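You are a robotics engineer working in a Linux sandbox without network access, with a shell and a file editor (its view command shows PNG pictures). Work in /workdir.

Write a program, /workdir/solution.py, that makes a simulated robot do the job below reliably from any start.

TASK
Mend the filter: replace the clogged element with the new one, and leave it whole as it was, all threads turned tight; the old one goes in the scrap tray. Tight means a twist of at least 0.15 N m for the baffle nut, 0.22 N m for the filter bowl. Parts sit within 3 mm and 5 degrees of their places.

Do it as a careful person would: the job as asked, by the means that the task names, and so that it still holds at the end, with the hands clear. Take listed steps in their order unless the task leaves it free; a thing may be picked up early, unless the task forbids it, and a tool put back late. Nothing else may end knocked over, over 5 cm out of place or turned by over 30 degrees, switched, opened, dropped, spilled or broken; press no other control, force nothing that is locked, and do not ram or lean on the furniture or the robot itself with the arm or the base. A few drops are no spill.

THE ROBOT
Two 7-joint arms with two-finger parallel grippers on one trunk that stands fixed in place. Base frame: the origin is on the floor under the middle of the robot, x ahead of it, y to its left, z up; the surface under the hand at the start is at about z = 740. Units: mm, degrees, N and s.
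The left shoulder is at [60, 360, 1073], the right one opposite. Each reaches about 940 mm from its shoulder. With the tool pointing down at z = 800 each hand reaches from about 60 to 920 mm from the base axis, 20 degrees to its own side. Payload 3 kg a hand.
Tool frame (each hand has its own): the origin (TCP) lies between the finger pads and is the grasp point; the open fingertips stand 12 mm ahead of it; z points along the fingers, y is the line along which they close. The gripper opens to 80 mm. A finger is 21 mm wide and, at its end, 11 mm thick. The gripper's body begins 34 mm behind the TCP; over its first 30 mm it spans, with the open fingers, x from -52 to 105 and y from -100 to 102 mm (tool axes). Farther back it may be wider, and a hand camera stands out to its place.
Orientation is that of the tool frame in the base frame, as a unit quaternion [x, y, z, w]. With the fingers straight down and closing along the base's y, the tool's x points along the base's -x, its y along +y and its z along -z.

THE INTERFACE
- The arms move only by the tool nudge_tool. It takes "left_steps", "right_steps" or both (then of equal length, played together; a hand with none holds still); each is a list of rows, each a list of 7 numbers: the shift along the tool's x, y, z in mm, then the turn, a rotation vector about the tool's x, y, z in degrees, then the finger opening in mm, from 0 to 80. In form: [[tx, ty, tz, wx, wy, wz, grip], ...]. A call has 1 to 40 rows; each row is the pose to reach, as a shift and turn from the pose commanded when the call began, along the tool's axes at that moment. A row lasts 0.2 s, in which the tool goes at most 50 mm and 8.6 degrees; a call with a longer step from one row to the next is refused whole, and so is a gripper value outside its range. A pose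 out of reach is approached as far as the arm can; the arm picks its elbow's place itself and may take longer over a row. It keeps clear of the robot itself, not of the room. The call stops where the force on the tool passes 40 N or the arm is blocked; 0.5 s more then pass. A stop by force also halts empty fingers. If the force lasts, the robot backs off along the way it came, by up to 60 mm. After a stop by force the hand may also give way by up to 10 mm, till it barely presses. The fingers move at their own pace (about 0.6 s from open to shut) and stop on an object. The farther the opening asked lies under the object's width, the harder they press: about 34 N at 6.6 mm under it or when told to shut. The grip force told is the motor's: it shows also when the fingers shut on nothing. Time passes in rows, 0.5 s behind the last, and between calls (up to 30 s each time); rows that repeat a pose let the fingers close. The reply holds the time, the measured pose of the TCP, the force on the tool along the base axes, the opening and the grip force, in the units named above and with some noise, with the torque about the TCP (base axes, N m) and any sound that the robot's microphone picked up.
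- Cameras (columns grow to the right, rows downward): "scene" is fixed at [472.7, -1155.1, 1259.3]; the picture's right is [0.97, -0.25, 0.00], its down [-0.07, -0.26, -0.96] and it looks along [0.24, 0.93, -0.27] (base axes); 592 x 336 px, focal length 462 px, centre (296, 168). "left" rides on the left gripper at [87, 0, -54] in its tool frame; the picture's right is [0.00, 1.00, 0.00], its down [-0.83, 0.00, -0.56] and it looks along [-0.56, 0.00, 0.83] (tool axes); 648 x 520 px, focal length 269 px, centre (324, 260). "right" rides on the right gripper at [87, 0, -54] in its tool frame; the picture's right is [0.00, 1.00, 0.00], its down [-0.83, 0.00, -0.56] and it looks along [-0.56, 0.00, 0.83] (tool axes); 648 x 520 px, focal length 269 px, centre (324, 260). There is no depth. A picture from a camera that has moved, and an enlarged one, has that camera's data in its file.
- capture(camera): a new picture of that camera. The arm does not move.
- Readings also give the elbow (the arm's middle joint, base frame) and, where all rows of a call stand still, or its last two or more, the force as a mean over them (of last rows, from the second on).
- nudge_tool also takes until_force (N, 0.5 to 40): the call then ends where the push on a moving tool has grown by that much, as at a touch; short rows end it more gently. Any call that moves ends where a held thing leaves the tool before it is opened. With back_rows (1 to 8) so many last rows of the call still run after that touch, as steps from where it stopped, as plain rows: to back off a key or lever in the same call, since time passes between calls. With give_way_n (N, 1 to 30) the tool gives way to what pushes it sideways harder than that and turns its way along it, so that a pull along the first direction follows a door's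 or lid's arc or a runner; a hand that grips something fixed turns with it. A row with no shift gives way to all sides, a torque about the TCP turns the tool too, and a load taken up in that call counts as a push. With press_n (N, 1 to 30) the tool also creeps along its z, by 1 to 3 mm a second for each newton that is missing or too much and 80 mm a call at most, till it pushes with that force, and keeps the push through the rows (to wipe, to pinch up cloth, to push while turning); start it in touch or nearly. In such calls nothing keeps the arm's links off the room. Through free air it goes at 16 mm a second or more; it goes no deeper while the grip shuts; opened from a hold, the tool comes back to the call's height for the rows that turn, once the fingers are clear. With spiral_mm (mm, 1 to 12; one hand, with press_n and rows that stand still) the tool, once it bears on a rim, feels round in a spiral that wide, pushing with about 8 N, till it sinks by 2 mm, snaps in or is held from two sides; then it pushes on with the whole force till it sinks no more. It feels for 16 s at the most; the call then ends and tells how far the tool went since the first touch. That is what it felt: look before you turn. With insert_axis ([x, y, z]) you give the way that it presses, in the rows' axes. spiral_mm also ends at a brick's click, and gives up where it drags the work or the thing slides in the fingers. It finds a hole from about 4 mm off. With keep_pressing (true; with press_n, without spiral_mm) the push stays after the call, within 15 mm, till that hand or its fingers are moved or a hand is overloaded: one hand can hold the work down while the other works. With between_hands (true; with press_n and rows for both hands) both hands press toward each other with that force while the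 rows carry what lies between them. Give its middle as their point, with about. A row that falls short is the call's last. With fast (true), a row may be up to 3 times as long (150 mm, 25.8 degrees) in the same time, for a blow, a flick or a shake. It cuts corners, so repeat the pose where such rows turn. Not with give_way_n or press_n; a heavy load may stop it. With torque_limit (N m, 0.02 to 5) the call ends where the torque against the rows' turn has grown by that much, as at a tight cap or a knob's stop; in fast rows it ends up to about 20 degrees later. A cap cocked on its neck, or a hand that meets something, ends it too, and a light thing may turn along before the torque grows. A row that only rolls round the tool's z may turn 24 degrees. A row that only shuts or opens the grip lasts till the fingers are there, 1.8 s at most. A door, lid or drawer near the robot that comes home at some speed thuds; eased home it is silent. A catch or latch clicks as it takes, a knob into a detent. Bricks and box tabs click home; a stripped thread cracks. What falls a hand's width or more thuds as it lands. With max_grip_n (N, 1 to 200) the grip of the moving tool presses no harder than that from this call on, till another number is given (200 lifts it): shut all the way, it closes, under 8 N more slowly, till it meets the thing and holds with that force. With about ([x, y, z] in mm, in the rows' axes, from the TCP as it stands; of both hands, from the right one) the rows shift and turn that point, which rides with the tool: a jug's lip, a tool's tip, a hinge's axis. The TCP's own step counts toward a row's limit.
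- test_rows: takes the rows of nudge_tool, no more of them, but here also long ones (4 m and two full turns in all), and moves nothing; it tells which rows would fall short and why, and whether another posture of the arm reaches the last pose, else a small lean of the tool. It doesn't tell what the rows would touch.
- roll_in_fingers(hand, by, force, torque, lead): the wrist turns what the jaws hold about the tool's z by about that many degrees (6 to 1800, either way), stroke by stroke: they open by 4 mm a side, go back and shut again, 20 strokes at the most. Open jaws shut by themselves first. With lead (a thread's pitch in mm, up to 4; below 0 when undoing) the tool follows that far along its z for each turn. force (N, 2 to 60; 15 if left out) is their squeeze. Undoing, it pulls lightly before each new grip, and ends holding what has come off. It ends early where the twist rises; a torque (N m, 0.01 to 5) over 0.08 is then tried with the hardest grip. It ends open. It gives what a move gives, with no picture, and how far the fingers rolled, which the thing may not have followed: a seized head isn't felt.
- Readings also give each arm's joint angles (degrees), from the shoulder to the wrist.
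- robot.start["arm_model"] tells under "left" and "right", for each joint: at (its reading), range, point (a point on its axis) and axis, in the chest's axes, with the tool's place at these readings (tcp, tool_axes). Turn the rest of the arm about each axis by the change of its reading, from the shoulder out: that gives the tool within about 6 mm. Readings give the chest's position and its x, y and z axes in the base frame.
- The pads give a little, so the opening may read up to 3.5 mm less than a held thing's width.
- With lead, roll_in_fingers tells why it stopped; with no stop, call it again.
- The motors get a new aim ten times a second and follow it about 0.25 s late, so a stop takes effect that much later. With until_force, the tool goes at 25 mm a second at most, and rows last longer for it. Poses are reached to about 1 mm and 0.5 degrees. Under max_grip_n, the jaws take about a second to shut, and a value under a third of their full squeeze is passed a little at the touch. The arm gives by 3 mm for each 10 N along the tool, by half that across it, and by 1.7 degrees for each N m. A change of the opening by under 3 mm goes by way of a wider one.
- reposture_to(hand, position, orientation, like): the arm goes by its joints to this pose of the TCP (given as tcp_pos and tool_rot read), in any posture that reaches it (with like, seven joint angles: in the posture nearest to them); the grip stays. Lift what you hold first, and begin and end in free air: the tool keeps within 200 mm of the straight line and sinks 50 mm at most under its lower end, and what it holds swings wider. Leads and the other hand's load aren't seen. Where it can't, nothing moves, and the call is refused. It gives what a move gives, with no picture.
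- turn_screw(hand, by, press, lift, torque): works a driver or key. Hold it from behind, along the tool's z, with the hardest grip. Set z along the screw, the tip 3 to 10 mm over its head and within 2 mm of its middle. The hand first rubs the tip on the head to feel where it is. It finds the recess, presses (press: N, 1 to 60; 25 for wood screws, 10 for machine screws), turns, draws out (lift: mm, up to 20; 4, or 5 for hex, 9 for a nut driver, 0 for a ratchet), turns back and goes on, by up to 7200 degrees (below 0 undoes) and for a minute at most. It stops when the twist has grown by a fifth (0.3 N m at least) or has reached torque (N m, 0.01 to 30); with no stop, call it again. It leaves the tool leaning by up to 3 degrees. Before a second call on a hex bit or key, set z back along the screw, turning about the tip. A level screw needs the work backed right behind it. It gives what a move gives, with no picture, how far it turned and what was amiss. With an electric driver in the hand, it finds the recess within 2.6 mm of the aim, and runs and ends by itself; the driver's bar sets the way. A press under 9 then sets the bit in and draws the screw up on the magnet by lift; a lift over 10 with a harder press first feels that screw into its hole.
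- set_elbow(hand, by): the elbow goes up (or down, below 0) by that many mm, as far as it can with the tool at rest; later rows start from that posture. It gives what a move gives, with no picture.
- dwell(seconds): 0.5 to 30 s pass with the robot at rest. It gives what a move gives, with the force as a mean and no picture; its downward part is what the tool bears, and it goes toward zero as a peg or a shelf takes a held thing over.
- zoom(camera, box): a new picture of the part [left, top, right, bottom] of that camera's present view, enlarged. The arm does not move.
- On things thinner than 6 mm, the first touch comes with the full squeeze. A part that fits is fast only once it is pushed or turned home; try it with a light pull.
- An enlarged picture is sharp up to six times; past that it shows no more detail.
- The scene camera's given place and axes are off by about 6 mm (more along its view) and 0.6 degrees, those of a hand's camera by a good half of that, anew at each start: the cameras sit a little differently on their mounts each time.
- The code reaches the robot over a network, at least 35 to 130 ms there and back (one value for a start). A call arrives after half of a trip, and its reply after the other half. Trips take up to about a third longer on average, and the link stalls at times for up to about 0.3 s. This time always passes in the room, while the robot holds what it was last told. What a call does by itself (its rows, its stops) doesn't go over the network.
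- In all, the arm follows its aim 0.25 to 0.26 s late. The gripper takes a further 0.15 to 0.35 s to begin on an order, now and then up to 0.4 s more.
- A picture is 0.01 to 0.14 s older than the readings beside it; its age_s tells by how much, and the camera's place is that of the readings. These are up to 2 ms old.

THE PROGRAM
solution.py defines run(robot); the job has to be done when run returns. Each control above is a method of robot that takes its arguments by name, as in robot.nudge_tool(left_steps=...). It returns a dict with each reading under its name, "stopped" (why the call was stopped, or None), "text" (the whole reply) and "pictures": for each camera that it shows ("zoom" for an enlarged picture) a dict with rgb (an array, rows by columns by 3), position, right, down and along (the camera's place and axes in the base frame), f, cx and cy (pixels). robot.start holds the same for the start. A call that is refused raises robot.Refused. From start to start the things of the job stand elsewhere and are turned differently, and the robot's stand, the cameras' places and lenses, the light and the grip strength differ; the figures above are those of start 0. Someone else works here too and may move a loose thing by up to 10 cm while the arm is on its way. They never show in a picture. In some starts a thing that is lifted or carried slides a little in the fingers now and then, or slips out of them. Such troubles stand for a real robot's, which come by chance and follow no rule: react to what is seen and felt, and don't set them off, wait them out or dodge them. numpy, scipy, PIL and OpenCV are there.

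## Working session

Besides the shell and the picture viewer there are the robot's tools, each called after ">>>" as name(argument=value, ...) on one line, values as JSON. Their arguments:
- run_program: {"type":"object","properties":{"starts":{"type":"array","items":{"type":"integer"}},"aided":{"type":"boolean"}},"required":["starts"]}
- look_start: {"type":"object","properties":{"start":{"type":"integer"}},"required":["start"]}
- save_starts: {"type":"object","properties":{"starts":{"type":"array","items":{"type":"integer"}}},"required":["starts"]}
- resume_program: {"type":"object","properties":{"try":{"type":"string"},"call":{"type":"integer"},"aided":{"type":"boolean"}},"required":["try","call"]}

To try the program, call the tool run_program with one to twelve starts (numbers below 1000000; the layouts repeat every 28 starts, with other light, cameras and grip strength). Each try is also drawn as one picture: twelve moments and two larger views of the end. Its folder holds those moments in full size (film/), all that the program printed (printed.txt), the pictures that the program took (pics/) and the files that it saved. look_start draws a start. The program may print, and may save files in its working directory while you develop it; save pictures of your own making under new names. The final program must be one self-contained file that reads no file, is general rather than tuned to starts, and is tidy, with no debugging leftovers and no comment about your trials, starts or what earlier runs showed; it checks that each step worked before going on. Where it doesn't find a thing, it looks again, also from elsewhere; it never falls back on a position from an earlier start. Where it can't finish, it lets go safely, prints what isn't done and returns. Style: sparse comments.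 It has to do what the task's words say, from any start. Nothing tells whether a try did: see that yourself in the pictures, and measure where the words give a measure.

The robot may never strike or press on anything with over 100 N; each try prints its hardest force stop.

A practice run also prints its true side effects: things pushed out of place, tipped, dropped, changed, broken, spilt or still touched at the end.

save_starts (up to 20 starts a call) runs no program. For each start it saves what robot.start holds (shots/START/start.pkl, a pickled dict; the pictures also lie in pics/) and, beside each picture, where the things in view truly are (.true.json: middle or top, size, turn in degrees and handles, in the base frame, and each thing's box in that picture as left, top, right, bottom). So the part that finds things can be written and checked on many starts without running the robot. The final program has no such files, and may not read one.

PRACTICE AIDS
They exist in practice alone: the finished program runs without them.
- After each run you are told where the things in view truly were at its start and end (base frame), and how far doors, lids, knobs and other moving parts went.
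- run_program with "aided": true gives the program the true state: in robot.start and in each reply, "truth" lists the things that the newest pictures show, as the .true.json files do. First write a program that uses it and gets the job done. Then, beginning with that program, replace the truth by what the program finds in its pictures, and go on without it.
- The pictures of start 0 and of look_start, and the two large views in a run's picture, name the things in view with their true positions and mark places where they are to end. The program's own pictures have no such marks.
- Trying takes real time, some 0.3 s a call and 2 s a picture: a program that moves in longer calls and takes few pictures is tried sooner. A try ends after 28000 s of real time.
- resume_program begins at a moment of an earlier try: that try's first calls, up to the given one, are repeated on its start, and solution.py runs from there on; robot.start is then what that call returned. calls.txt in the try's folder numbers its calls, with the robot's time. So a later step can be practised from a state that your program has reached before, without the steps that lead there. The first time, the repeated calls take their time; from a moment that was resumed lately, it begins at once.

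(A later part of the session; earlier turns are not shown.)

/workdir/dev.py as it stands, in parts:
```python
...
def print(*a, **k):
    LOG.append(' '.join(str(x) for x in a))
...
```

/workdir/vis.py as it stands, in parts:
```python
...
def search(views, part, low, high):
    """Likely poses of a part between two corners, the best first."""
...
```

```bash
cd /workdir && for s in 053_start7019 053_start7020 053_start7021 052_start7008 052_start7010; do echo == $s; grep -n -B0 -E "roll_in" runs/$s/calls.txt | tr '\n' ';'; echo; done; ls runs | tail -70 | tr '\n' ' '; cat dev.py
```

```text
== 053_start7019
83:83 211.2 s roll_in_fingers;--;86:86 246.9 s roll_in_fingers;--;113:113 350.6 s roll_in_fingers;--;116:116 427.3 s roll_in_fingers;--;119:119 460.9 s roll_in_fingers;--;216:216 679.9 s roll_in_fingers;--;219:219 744.5 s roll_in_fingers;--;222:222 783.0 s roll_in_fingers;--;471:471 1142.9 s roll_in_fingers;--;474:474 1170.1 s roll_in_fingers;
== 053_start7020
77:77 205.4 s roll_in_fingers;--;80:80 241.6 s roll_in_fingers;--;107:107 341.3 s roll_in_fingers;--;110:110 418.0 s roll_in_fingers;--;113:113 465.1 s roll_in_fingers;--;213:213 672.2 s roll_in_fingers;--;216:216 736.5 s roll_in_fingers;--;219:219 775.2 s roll_in_fingers;--;437:437 1110.5 s roll_in_fingers;--;440:440 1137.1 s roll_in_fingers;
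== 053_start7021
78:78 212.5 s roll_in_fingers;--;81:81 248.9 s roll_in_fingers;--;108:108 350.9 s roll_in_fingers;--;111:111 430.2 s roll_in_fingers;--;114:114 479.4 s roll_in_fingers;--;213:213 695.7 s roll_in_fingers;--;216:216 761.8 s roll_in_fingers;--;219:219 801.5 s roll_in_fingers;--;495:495 1197.7 s roll_in_fingers;--;498:498 1230.3 s roll_in_fingers;
== 052_start7008
78:78 210.5 s roll_in_fingers;--;81:81 251.2 s roll_in_fingers;--;108:108 359.3 s roll_in_fingers;--;111:111 424.9 s roll_in_fingers;--;114:114 474.1 s roll_in_fingers;--;212:212 690.2 s roll_in_fingers;--;215:215 756.9 s roll_in_fingers;--;218:218 796.8 s roll_in_fingers;--;354:354 1047.0 s roll_in_fingers;
== 052_start7010
77:77 211.9 s roll_in_fingers;--;80:80 251.7 s roll_in_fingers;--;108:108 361.6 s roll_in_fingers;--;111:111 439.0 s roll_in_fingers;--;114:114 473.1 s roll_in_fingers;--;207:207 680.3 s roll_in_fingers;--;210:210 744.7 s roll_in_fingers;--;213:213 781.4 s roll_in_fingers;--;462:462 1163.0 s roll_in_fingers;
037_start3008 037_start3009 037_start3010 037_start3011 037_start3012 044_start3004 044_start4014 044_start4025 044_start4028 044_start4058 044_start4081 045_start5001 045_start5002 045_start5003 045_start5004 045_start5005 045_start5006 045_start5007 045_start5008 045_start5009 045_start5010 045_start5011 045_start5012 046_start6021 046_start6022 046_start6023 046_start6024 046_start6025 046_start6026 046_start6029 046_start6030 046_start6033 046_start6034 046_start6035 046_start6036 047_start6033 048_start6033 049_start6033 050_start3009 050_start6024 050_start6033 050_start6036 051_start3009 051_start5004 051_start6022 051_start6034 052_start7001 052_start7002 052_start7003 052_start7004 052_start7005 052_start7006 052_start7007 052_start7008 052_start7009 052_start7010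 052_start7011 052_start7012 053_start7013 053_start7014 053_start7015 053_start7016 053_start7017 053_start7018 053_start7019 053_start7020 053_start7021 053_start7022 053_start7023 053_start7024 

# ================= development harness
import pickle, traceback, time as _time, zlib
np.set_printoptions(precision=1, suppress=True, linewidth=220)
ELB = np.zeros(4); LOG = []; _print = print
def print(*a, **k):
    LOG.append(' '.join(str(x) for x in a))
class Spy:
    def __init__(s, r):
        s.r, s.start, s.Refused = r, r.start, r.Refused
        s.T = {}; s.fresh = {}; s.clock = 0; s.note(r.start); s.n = 0
        s.rng = np.random.default_rng(zlib.crc32(repr((r.start['left_tcp_pos'], r.start['right_tcp_pos'], SEED)).encode()))
        s.budget = None; s.used = set()
    def note(s, rep):
        s.clock = rep.get('clock', s.clock)
        if 'left_elbow' in rep:
            ELB[:] = np.maximum(ELB, [rep['left_elbow'][1], -rep['right_elbow'][1], abs(rep['left_joint angles'][2]), abs(rep['right_joint angles'][2])])
        if rep.get('pictures') and rep.get('truth') is not None:
            s.fresh = {t['name']: t for t in rep['truth']}; s.T.update(s.fresh)
    def inject(s, f, kw):
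        side = 'left' if 'left_steps' in kw else 'right'; arm = [a for a in JOB[0].arms if a.side == side][0]
        title = JOB[0].steps[0][0] if JOB[0].steps else ''
        if not arm.load or 'press_n' in kw: return None
        if title not in s.used:
            s.used.add(title); s.budget = s.rng.uniform(*BUDGET) if s.rng.random() < SLIP.get(arm.load.name, 0) else None
        if s.budget is None: return None
        rows = kw[side + '_steps']; P = np.vstack([[0, 0, 0], np.array(rows)[:, :3]]); d = np.cumsum(np.linalg.norm(np.diff(P, axis=0), axis=1))
        if d[-1] < s.budget: s.budget -= d[-1]; return None
        k = int(np.searchsorted(d, s.budget)); s.budget = None; w = min(80, arm.load.width + 14)
        new = rows[:k] + [r[:6] + [w] for r in (rows[k:] + rows[-1:] * 2)[:3]]
        f(**{side + '_steps': new}); rep = f(**{side + '_steps': [[0] * 7] * 5}); rep = dict(rep); rep['stopped'] = 'INJECTED SLIP'
        return rep
    def __getattr__(s, name):
        f = getattr(s.r, name)
        def call(**kw):
            rep = (name == 'nudge_tool' and SLIP and s.inject(f, kw)) or f(**kw); s.note(rep); s.n += 1
            ex = [l for l in rep['text'].split('\n') if l.startswith(('heard', 'fingers rolled', 'the right tool', 'the left tool'))]
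            if name == 'test_rows':
                if 'every row is in reach' not in rep: print('   test:', rep['text'][:120])
            elif rep.get('stopped') or ex:
                side = kw.get('hand') or ('left' if 'left_steps' in kw else 'right')
                print(f"   t{s.clock:.0f} {side[0]} {rep.get(side+'_tcp_pos')} w{rep.get(side+'_grip_width')} F{[int(x) for x in rep.get(side+'_wrist_force')]}", (rep['stopped'] or '').split(';')[0].replace('the force on the tool changed by as much as was asked','touch').replace('stopped in ','').replace(f' ({side} hand)','')[:100], [e.replace(f'the {side} tool went since the first touch','went') for e in ex] or '')
            return rep
        return call
PLANS = []; SPY = None; SAVED = []; TAG = ['']
def tp(name):
    t = SPY.fresh.get(name) or SPY.T.get(name)
    return 'T?' if not t else f"T{[int(x) for x in t['centre']]} t{t['tilt']} y{t['yaw']:.0f}" + ('' if name in SPY.fresh else '(old)')
def fmt(p): return 'None' if p is None else f'{p.mid} t{p.tilt:.0f} s{p.score:.2f}'
_vinit = View.__init__
def vinit(self, pic, camera, rows=None, level=None):
    _vinit(self, pic, camera, rows, level)
    if SAVE and TAG[0]:
        SAVED.append(dict(tag=TAG[0], pic={**pic, 'rgb': cv2.imencode('.jpg', pic['rgb'], [cv2.IMWRITE_JPEG_QUALITY, 98, cv2.IMWRITE_JPEG_SAMPLING_FACTOR, cv2.IMWRITE_JPEG_SAMPLING_FACTOR_444])[1]}, rows=rows, level=level, cam=(camera.cast, camera.shift, camera.turn), truth=dict(SPY.fresh), clock=SPY.clock,
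                          arms={a.side: (a.aim.p, a.aim.rot.as_matrix(), a.reading('grip_width'), a.grasp and (a.grasp.mid.copy(), a.grasp.axis)) for a in JOB[0].arms}))
View.__init__ = vinit
JOB = []
def hook(name, before=None, after=None, cls=Job):
    f = getattr(cls, name)
    def g(self, *a, **k):
        old = TAG[0]
        if before: before(self, *a)
        try:
            out = f(self, *a, **k)
        finally:
            TAG[0] = old
        if after: after(self, out, *a)
        return out
    setattr(cls, name, g)
def tag(t): TAG[0] = t
def a_survey(self, out, _):
    print(f't{SPY.clock:.0f} filter', self.bench.filter, tp('bowl guard'), 'win %.1f' % self.windows, 'tray', None if self.bench.tray is None else self.bench.tray.mean(0), tp('scrap tray'))
hook('survey', None, a_survey)
hook('hunt', lambda s, part, *a: tag('hunt ' + part.name))
hook('look_for_tray', lambda s: tag('tray scrap tray'), lambda s, out: print(f'  t{SPY.clock:.0f} tray', s.bench.tray.mean(0), np.linalg.norm(np.diff(s.bench.tray[:3], axis=0), axis=1), tp('scrap tray')))
hook('examine', lambda s, part, *a: tag('examine ' + part.name), lambda s, out, part, p, v: print(f'  t{SPY.clock:.0f} examine', part.name, fmt(p), '->', fmt(out), tp(part.name)))
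hook('locate', None, lambda s, out, part: print(f'  t{SPY.clock:.0f} LOCATED', part.name, fmt(s.bench.poses[part]), 'axis', (100 * s.bench.poses[part].axis).round(), tp(part.name)))
def a_plan(self, out, part, goal, detour):
    arm, aim, grip, target = out
    import copy; b = self.bench; PLANS.append(dict(n=SPY.n, part=part.name, poses={p.name: (q.mid, q.axis, q.turn) for p, q in b.poses.items()}, fixed=b.fixed.astype(np.int16), filter=b.filter, tray=b.tray, goal=goal and (goal.mid, goal.axis), tilt=goal.slack if goal else 0, detour=detour, shoulders=[a.shoulder for a in self.arms]))
    print(f'  t{SPY.clock:.0f} #{SPY.n} plan', part.name, arm.side, aim.p, 'yaw %.0f' % aim.yaw, aim.lean, 'h%.0f o%.0f' % (grip.hold, grip.opening), '->', target.mid, 'goal' if target is goal else 'spot' if target.tilt < 45 else 'LYING')
hook('plan', None, a_plan)
hook('delivery', None, lambda s, aim, arm, *a: print(f'  t{SPY.clock:.0f} deliver', aim.p, 'yaw %.0f' % aim.yaw, aim.lean))
TW = []
hook('twist', None, lambda s, out, n: TW.append(round(100 * out) + 0.0 if n > 6 else round(100 * out)), Arm)
def yaw_now(s, arm, part):
    s.robot.capture(camera=arm.side); return tp(part.name)
hook('screw_on', lambda s, arm, part: print('  engaged', yaw_now(s, arm, part)), lambda s, out, arm, part: print('  rolled', yaw_now(s, arm, part)))
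hook('tighten', lambda *a: TW.clear(), lambda s, out, arm, part: print('  twists', TW, yaw_now(s, arm, part)))
_fit = fit; LAST = [None]
def fit(*a, **k):
    LAST[0] = _fit(*a, **k); return LAST[0]
def b_down(self, h): LAST[0] = None; tag('down ' + self.load.name); self.before = self.load_pose()
hook('load_is_down', b_down, lambda s, out, h: LAST[0] and print(f'  t{SPY.clock:.0f} down?', out, s.load.name, s.before.mid, 'seen', fmt(LAST[0]), tp(s.load.name)), Arm)
_confirm = Job.confirm
def confirm(self, arm, part, pose):
    tag('confirm ' + part.name); out = None
    try:
        out = _confirm(self, arm, part, pose); return out
    finally:
        tag(''); print(f'  t{SPY.clock:.0f} confirm', part.name, pose.mid, '->', fmt(LAST[0]), tp(part.name), 'turn %.0f' % out.turn if part is GUARD and out else '')
Job.confirm = confirm
_init = Job.__init__
def init(self, robot):
    _init(self, robot); JOB.append(self)
Job.__init__ = init
_run = run
def run(robot):
    global SPY
    SPY = Spy(robot)
    try:
        _run(SPY)
    except Exception:
        print(traceback.format_exc())
    print('END t', SPY.clock, 'elbows', ELB.round(), 'cpu', _time.process_time())
    open('log.txt', 'w').write('\n'.join(LOG) + '\n')
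    pickle.dump(PLANS, open('plans.pkl', 'wb'))
    if SAVE: pickle.dump(SAVED, open('views.pkl', 'wb'))
def juggle_do(self):
    rng = SPY.rng
    for _ in range(5):
        self.attempt(*self.steps.pop(0))
    for part in JUGGLE:
        held = []
        def get(part): held[:] = [self.fetch(part, self.bench.seated(part))]
        try:
            self.attempt('get', get, part)
            for k in range(7):
                arm = held[0]
                for _ in range(30):
                    p = np.array([*self.bench.filter, 880 + part.hold]) + rng.uniform(55, 130) * tilted(90, rng.uniform(60, 300))
                    aim = replace(arm.aim, p=p)
                    if np.isfinite(arm.strain(p, aim.rot.as_matrix())): break
                try:
                    self.travel(arm, aim); arm.go(arm.aim.moved(UP * rng.uniform(0, 40))); arm.load = None; arm.go(opening=part.width + 14, hold=3); arm.load = part; p = arm.aim.p
                except Retry: pass
                print('DROP', part.name, p.round()); first = [True]
                def again(part):
                    if first.pop() if first else False:
                        arm.slipped, arm.load = part, None; raise Retry('dropped')
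                    get(part)
                self.attempt('get', again, part); print('RECOVERED')
            self.let_go()
        except (Failed, Retry) as e:
            print('LOST', e, tp(part.name)); self.let_go()
SAVE = True; SEED = 1
SLIP = {'filter bowl': 1, 'baffle nut': 1}; BUDGET = (8, 45)
JUGGLE = ()
if JUGGLE: Job.do = juggle_do
```

```bash
cd /workdir && for f in $(ls runs/*/log.txt | tail -90); do python3 - "$f" <<'E'
import re,sys
f=sys.argv[1]; e=r=None
for l in open(f):
    m=re.search(r'(engaged|rolled|twists).* T\[\d+, [-\d]+, (\d+)\] t\d+ y([-\d]+)',l)
    if not m: continue
    if m[1]=='engaged': e=int(m[3]); ez=m[2]
    elif m[1]=='rolled': r=int(m[3])
    elif int(m[2])>850:
        tw=eval(re.search(r'twists (\[.*?\])',l)[1])
        print(f[5:18],'eng',e,ez,'rolled',r,'end',m[3],'d',(e-int(m[3])+180)%360-180,'tw',tw[-1]-tw[0])
E
done | tail -50; sed -n 200,262p runs/053_start7019/calls.txt | tr '\n' ';'
```

```text
023_start13/l eng -80 858 rolled -92 end -108 d 28 tw 20
023_start17/l eng -83 858 rolled -93 end -108 d 25 tw 20
023_start22/l eng -37 858 rolled -48 end -61 d 24 tw 29
023_start23/l eng -82 858 rolled -92 end -109 d 27 tw 26
023_start26/l eng -22 858 rolled -30 end -48 d 26 tw 27
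023_start8/lo eng -83 858 rolled -95 end -108 d 25 tw 26
025_start1/lo eng -83 858 rolled -101 end -111 d 28 tw 28
025_start2/lo eng -111 858 rolled -122 end -141 d 30 tw 29
025_start27/l eng -128 858 rolled -138 end -151 d 23 tw 20
025_start4/lo eng -83 858 rolled -93 end -109 d 26 tw 22
026_start0/lo eng 82 858 rolled 71 end 56 d 26 tw 17
026_start1/lo eng -91 858 rolled -99 end -109 d 18 tw 24
026_start11/l eng -81 858 rolled -88 end -102 d 21 tw 23
026_start16/l eng -68 749 rolled -80 end -98 d 30 tw 26
026_start27/l eng -109 858 rolled -119 end -137 d 28 tw 21
026_start9/lo eng -52 858 rolled -64 end -76 d 24 tw 22
033_start13/l eng -173 858 rolled 177 end 162 d 25 tw 24
033_start17/l eng -83 858 rolled -93 end -110 d 27 tw 27
033_start20/l eng -83 858 rolled -109 end -125 d 42 tw 22
033_start24/l eng -83 858 rolled -96 end -111 d 28 tw 21
033_start4/lo eng -83 858 rolled -94 end -109 d 26 tw 21
033_start8/lo eng 158 858 rolled 146 end 129 d 29 tw 23
036_start2001 eng -93 858 rolled -104 end -126 d 33 tw 24.0
036_start2002 eng -105 858 rolled -117 end -141 d 36 tw 22.0
036_start2003 eng -22 858 rolled -33 end -51 d 29 tw 22.0
036_start2004 eng -97 858 rolled -107 end -126 d 29 tw 23.0
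036_start2005 eng -68 858 rolled -78 end -98 d 30 tw 22.0
036_start2006 eng -68 858 rolled -79 end -98 d 30 tw 23.0
036_start2007 eng -68 858 rolled -82 end -99 d 31 tw 25.0
036_start2008 eng -128 858 rolled -138 end -161 d 33 tw 25.0
036_start2009 eng -83 858 rolled -93 end -114 d 31 tw 24.0
036_start2010 eng -79 858 rolled -87 end -107 d 28 tw 23.0
036_start2011 eng -64 858 rolled -77 end -96 d 32 tw 26.0
036_start2012 eng -98 858 rolled -121 end -126 d 28 tw 24.0
044_start3004 eng -53 858 rolled -65 end -85 d 32 tw 13.0
044_start4014 eng -113 858 rolled -123 end -148 d 35 tw 31.0
044_start4025 eng -82 858 rolled -92 end -110 d 28 tw 21.0
044_start4028 eng -98 858 rolled -106 end -128 d 30 tw 26.0
044_start4058 eng -116 858 rolled -127 end -143 d 27 tw 22.0
044_start4081 eng -83 858 rolled -90 end -111 d 28 tw 21.0
050_start3009 eng -23 858 rolled -33 end -50 d 27 tw 21.0
050_start6024 eng -128 858 rolled -139 end -157 d 29 tw 14.0
050_start6033 eng -173 858 rolled 175 end 160 d 27 tw 21.0
050_start6036 eng -102 858 rolled -109 end -130 d 28 tw 22.0
051_start3009 eng -22 858 rolled -33 end -58 d 36 tw 14.0
051_start5004 eng -58 858 rolled -70 end -91 d 33 tw 28.0
200 593.0 s nudge_tool;201 596.1 s nudge_tool;202 597.5 s nudge_tool;203 597.6 s test_rows;204 598.6 s nudge_tool;205 599.8 s nudge_tool;206 600.8 s nudge_tool;207 603.2 s nudge_tool;208 604.2 s nudge_tool;209 605.4 s nudge_tool;210 608.4 s nudge_tool;211 608.5 s capture;212 611.3 s nudge_tool;213 613.1 s nudge_tool;214 614.1 s nudge_tool;215 617.1 s nudge_tool;216 679.9 s roll_in_fingers;217 680.8 s nudge_tool;218 683.8 s nudge_tool;219 744.5 s roll_in_fingers;220 745.5 s nudge_tool;221 748.3 s nudge_tool;222 783.0 s roll_in_fingers;223 786.5 s nudge_tool;224 787.6 s dwell;225 788.7 s dwell;226 789.8 s dwell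;227 790.9 s dwell;228 792.0 s dwell;229 793.0 s dwell;230 794.1 s dwell;231 795.2 s dwell;232 796.3 s dwell;233 797.4 s dwell;234 798.5 s dwell;235 799.5 s dwell;236 800.6 s dwell;237 801.7 s dwell;238 802.8 s dwell;239 803.9 s dwell;240 805.0 s dwell;241 806.1 s dwell;242 807.1 s dwell;243 808.2 s dwell;244 809.3 s dwell;245 810.4 s dwell;246 811.5 s dwell;247 812.6 s dwell;248 814.9 s nudge_tool;249 816.3 s nudge_tool;250 817.4 s dwell;251 818.5 s dwell;252 819.6 s dwell;253 820.6 s dwell;254 821.7 s dwell;255 822.8 s dwell;256 824.2 s nudge_tool;257 825.3 s dwell;258 826.4 s dwell;259 827.5 s dwell;260 828.6 s dwell;261 829.7 s dwell;262 830.8 s dwell;
```

>>> run_program(starts=[7025,7026,7027,7028], aided=false)

```text
start 7025: the program ran to its end; ended at 1346 s after 602 calls; force stops 0; side effects: none; picture: runs/054_start7025/film.png
truly, at the start (base frame, mm): new element middle [823.0, -296.0, 758.0], turned 160.0 degrees; baffle nut middle [730.0, -40.0, 852.0], turned -90.0 degrees; filter bowl middle [730.0, -40.0, 847.0], turned -90.0 degrees; bowl guard middle [730.0, -40.0, 834.0], turned -90.0 degrees; clogged element middle [730.0, -40.0, 824.0], turned -90.0 degrees; flt scrap top [830.0, 150.0, 744.0], turned -90.0 degrees; scrap tray middle [830.0, 150.0, 755.0], turned -90.0 degrees; front cap middle [689.0, -435.0, 766.0], turned -90.0 degrees
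truly, at the end (base frame, mm): new element middle [730.0, -39.0, 824.0], turned 160.0 degrees; baffle nut middle [730.0, -40.0, 852.0], turned -114.0 degrees; filter bowl middle [730.0, -40.0, 848.0], turned -56.0 degrees; bowl guard middle [730.0, -40.0, 834.0], turned -91.0 degrees; clogged element middle [831.0, 152.0, 762.0], turned -88.0 degrees; flt scrap top [830.0, 150.0, 744.0], turned -90.0 degrees; front cap middle [689.0, -435.0, 766.0], turned -90.0 degrees; buffer ring middle [695.0, -505.0, 766.0], turned 0.0 degrees; black barrel middle [802.0, -423.0, 809.0], turned 0.0 degrees; barrel board middle [740.0, -460.0, 752.0], turned -90.0 degrees
Done: find the filter and the new element.
Done: take off the bowl guard.
Done: take off the filter bowl.
Done: take off the baffle nut.
Done: put the clogged element in the scrap tray.
Done: fit the new element.
The baffle nut is tightened to 0.24 N m.
Done: fit the baffle nut.
The filter bowl is tightened to 0.32 N m.
Done: fit the filter bowl.
Done: fit the bowl guard.
Done: see that the clogged element is still in the tray.

start 7026: the program ran to its end; ended at 1338 s after 591 calls; force stops 0; side effects: none; picture: runs/054_start7026/film.png
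truly, at the start (base frame, mm): new element middle [731.0, -207.0, 772.0], turned -38.0 degrees; baffle nut middle [730.0, -90.0, 852.0], turned -90.0 degrees; filter bowl middle [730.0, -90.0, 847.0], turned -90.0 degrees; bowl guard middle [730.0, -90.0, 834.0], turned -90.0 degrees; clogged element middle [730.0, -90.0, 824.0], turned -90.0 degrees; flt scrap top [830.0, 100.0, 744.0], turned -90.0 degrees; spares block middle [754.0, -233.0, 751.0], turned -113.0 degrees; front cap middle [689.0, -485.0, 766.0], turned -90.0 degrees; black barrel middle [802.0, -473.0, 809.0], turned 0.0 degrees; barrel board middle [740.0, -510.0, 752.0], turned -90.0 degrees; buffer ring middle [695.0, -555.0, 766.0], turned 0.0 degrees; piston rod middle [802.0, -552.0, 843.0], turned 0.0 degrees
truly, at the end (base frame, mm): new element middle [730.0, -89.0, 824.0], turned -38.0 degrees; baffle nut middle [730.0, -90.0, 852.0], turned -160.0 degrees; filter bowl middle [730.0, -90.0, 848.0], turned -98.0 degrees; bowl guard middle [730.0, -90.0, 834.0], turned -90.0 degrees; clogged element middle [830.0, 101.0, 762.0], turned -90.0 degrees; flt scrap top [830.0, 100.0, 744.0], turned -90.0 degrees; front cap middle [689.0, -485.0, 766.0], turned -90.0 degrees; buffer ring middle [695.0, -555.0, 766.0], turned 0.0 degrees; black barrel middle [802.0, -473.0, 809.0], turned 0.0 degrees; barrel board middle [740.0, -510.0, 752.0], turned -90.0 degrees
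Done: find the filter and the new element.
Done: take off the bowl guard.
Done: take off the filter bowl.
Done: take off the baffle nut.
Done: put the clogged element in the scrap tray.
Done: fit the new element.
The baffle nut is tightened to 0.28 N m.
Done: fit the baffle nut.
The filter bowl is tightened to 0.30 N m.
Done: fit the filter bowl.
Done: fit the bowl guard.
Done: see that the clogged element is still in the tray.

start 7027: the program ran to its end; ended at 1489 s after 706 calls; force stops 0; side effects: none; picture: runs/054_start7027/film.png
truly, at the start (base frame, mm): new element middle [830.0, -171.0, 758.0], turned -128.0 degrees; baffle nut middle [730.0, -90.0, 852.0], turned -90.0 degrees; filter bowl middle [730.0, -90.0, 847.0], turned -90.0 degrees; bowl guard middle [730.0, -90.0, 834.0], turned -90.0 degrees; clogged element middle [730.0, -90.0, 824.0], turned -90.0 degrees; flt scrap top [830.0, 100.0, 744.0], turned -90.0 degrees
truly, at the end (base frame, mm): new element middle [731.0, -90.0, 824.0], turned -127.0 degrees; baffle nut middle [730.0, -90.0, 852.0], turned -114.0 degrees; filter bowl middle [730.0, -90.0, 847.0], turned -76.0 degrees; bowl guard middle [730.0, -90.0, 834.0], turned -89.0 degrees; clogged element middle [828.0, 101.0, 762.0], turned -89.0 degrees; flt scrap top [830.0, 100.0, 744.0], turned -90.0 degrees; front cap middle [689.0, -485.0, 766.0], turned -90.0 degrees; buffer ring middle [695.0, -555.0, 766.0], turned 0.0 degrees; black barrel middle [802.0, -473.0, 809.0], turned 0.0 degrees; barrel board middle [740.0, -510.0, 752.0], turned -90.0 degrees
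Done: find the filter and the new element.
Done: take off the bowl guard.
Done: take off the filter bowl.
Done: take off the baffle nut.
Done: put the clogged element in the scrap tray.
Done: fit the new element.
The baffle nut is tightened to 0.22 N m.
Done: fit the baffle nut.
The filter bowl is tightened to 0.31 N m.
Done: fit the filter bowl.
Done: fit the bowl guard.
Done: see that the clogged element is still in the tray.

start 7028: the program ran to its end; ended at 1324 s after 557 calls; force stops 0; side effects: none; picture: runs/054_start7028/film.png
truly, at the start (base frame, mm): new element middle [690.0, -162.0, 764.0], turned -51.0 degrees; baffle nut middle [730.0, -90.0, 852.0], turned -90.0 degrees; filter bowl middle [730.0, -90.0, 847.0], turned -90.0 degrees; bowl guard middle [730.0, -90.0, 834.0], turned -90.0 degrees; clogged element middle [730.0, -90.0, 824.0], turned -90.0 degrees; flt scrap top [830.0, 100.0, 744.0], turned -90.0 degrees; spares block middle [674.0, -205.0, 751.0], turned -130.0 degrees; front cap middle [689.0, -485.0, 766.0], turned -90.0 degrees
truly, at the end (base frame, mm): new element middle [730.0, -90.0, 824.0], turned -52.0 degrees; baffle nut middle [730.0, -90.0, 852.0], turned -126.0 degrees; filter bowl middle [730.0, -90.0, 847.0], turned -76.0 degrees; bowl guard middle [730.0, -90.0, 834.0], turned -89.0 degrees; clogged element middle [830.0, 100.0, 762.0], turned -91.0 degrees; flt scrap top [830.0, 100.0, 744.0], turned -90.0 degrees; front cap middle [689.0, -485.0, 766.0], turned -90.0 degrees; spares block middle [673.0, -205.0, 751.0], turned -129.0 degrees; buffer ring middle [695.0, -555.0, 766.0], turned 0.0 degrees; black barrel middle [802.0, -473.0, 809.0], turned 0.0 degrees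; barrel board middle [740.0, -510.0, 752.0], turned -90.0 degrees
Done: find the filter and the new element.
Done: take off the bowl guard.
Done: take off the filter bowl.
Done: take off the baffle nut.
Done: put the clogged element in the scrap tray.
Done: fit the new element.
The baffle nut is tightened to 0.19 N m.
Done: fit the baffle nut.
The filter bowl is tightened to 0.35 N m.
Done: fit the filter bowl.
Done: fit the bowl guard.
Done: see that the clogged element is still in the tray.
```

View /workdir/runs/053_start7023/film.png

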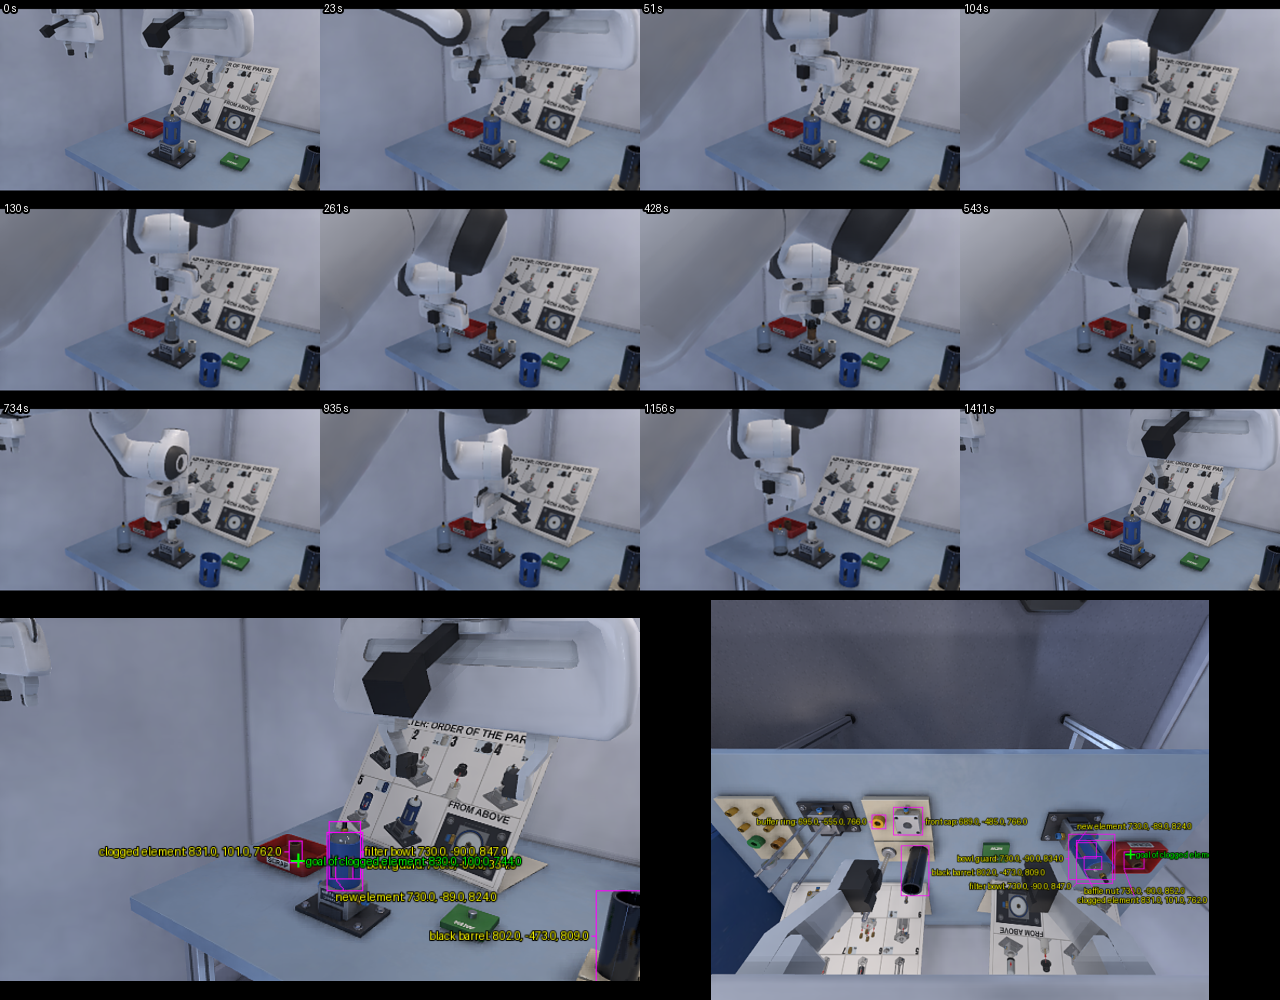

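```bash
cd /workdir && for d in runs/05[234]_*; do cmp -s solution.py $d/solution.py && echo same || echo DIFFERENT $d; done | sort | uniq -c; grep -nE "open\(|pickle|truth|SLIP|imwrite|\.save\(" solution.py; echo "--- imports"; grep -nE "^(import|from) " solution.py; echo "--- comments"; grep -n "#" solution.py | cut -c1-150; echo "--- troubles"; grep -H Trouble runs/05[234]_*/printed.txt; grep -h "nut is tight" runs/05[234]_*/printed.txt | sort | sed -n '1p;$p'; grep -h "bowl is tight" runs/05[234]_*/printed.txt | sort | sed -n '1p;$p'
```

```text
     28 same
--- imports
2:from contextlib import suppress
3:from dataclasses import dataclass, replace
4:from itertools import groupby, product
6:import cv2
7:import numpy as np
8:from scipy import ndimage
9:from scipy.spatial.transform import Rotation as Rot
--- comments
14:BENCH = (480, 1000, -700, 460)  # x and y range that is searched and mapped
17:FILTER_BODY = ((52, HEAD), (22, HEAD + 10), (3, HEAD + 60))  # radius and top of head, thread and stud
19:FULL = 250  # pixel value from which a colour counts as overexposed
20:ABOVE_FINGERS = 332  # picture rows that the open fingers never reach
21:GAPE, LOOSE = 22, 14  # how much wider than a part the fingers open to take it, and to leave it
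23:SIDES = (-45, 45, 125, -125)  # turns of the hand from which to look
39:    spot: tuple       # (colour, radius, height) of the patch that is searched for
40:    look: tuple       # (colour, radius, from, to) of each piece that the cameras see
41:    body: tuple       # (radius, from, to) of each piece that takes up room
42:    hold: float       # height of the TCP in the grip
43:    width: float      # opening in that grip
44:    seat: float       # height of its foot above the table when fitted
45:    lean_ok: float    # tilt from which it safely drops back on its foot
47:    sure: float = 0.7  # outline score from which a close look is believed
48:    rest: float = 90.0  # tilt when it lies on its side
90:    turn: float = 0.0  # about its axis, since the start
91:    slack: float = 0.0  # of a target: how far tilted from it the part may be let go
151:# ---------------------------------------------------------------- pictures
179:        # Where blue is overexposed, the colour is taken to lie between the table's and white.
454:# ---------------------------------------------------------------- the bench
458:MARGINS = ((0, 20.0), (3, 3.0), (7, 0.8), (13, 0.25))  # gap in mm, and the cost of being nearer
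537:        self.wanted = None  # the part that the present step is about
621:# ---------------------------------------------------------------- the arms
636:PALM, WRIST = 34, 207  # behind the TCP
637:FOLDED = [0, -25, 0, 142, 0, 62, 0]  # joint angles of a parked arm
661:    short: float = 0.0  # how far the fingers stop short of its axis
748:        self.load = self.grasp = None  # the part held, and its pose in the tool's frame
917:# ---------------------------------------------------------------- the job
927:        self.main = self.arms[0]  # the arm nearer to the filter
929:        self.windows = 0.0  # bearing of the guard's windows as found
930:        self.misses = []  # poses of the hand in which a pick has failed in this step
931:        self.steady = False  # a search has just found the part where it was
965:    # ------------------------------------------------------------ getting about
1026:    # ------------------------------------------------------------ looking
1154:    # ------------------------------------------------------------ choosing how to hold things
1245:    # ------------------------------------------------------------ handling
1359:    # ------------------------------------------------------------ the steps
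--- troubles
runs/052_start7003/printed.txt:Trouble on the way to take off the bowl guard: the bowl guard slipped from the fingers.
runs/052_start7011/printed.txt:Trouble on the way to fit the bowl guard: the bowl guard slipped from the fingers.
runs/053_start7015/printed.txt:Trouble on the way to fit the filter bowl: the filter bowl slipped from the fingers.
runs/053_start7017/printed.txt:Trouble on the way to fit the new element: the new element is not where it was.
runs/053_start7023/printed.txt:Trouble on the way to fit the baffle nut: the baffle nut slipped from the fingers.
runs/053_start7023/printed.txt:Trouble on the way to fit the filter bowl: the filter bowl slipped from the fingers.
The baffle nut is tightened to 0.19 N m.
The baffle nut is tightened to 0.28 N m.
The filter bowl is tightened to 0.27 N m.
The filter bowl is tightened to 0.58 N m.
```

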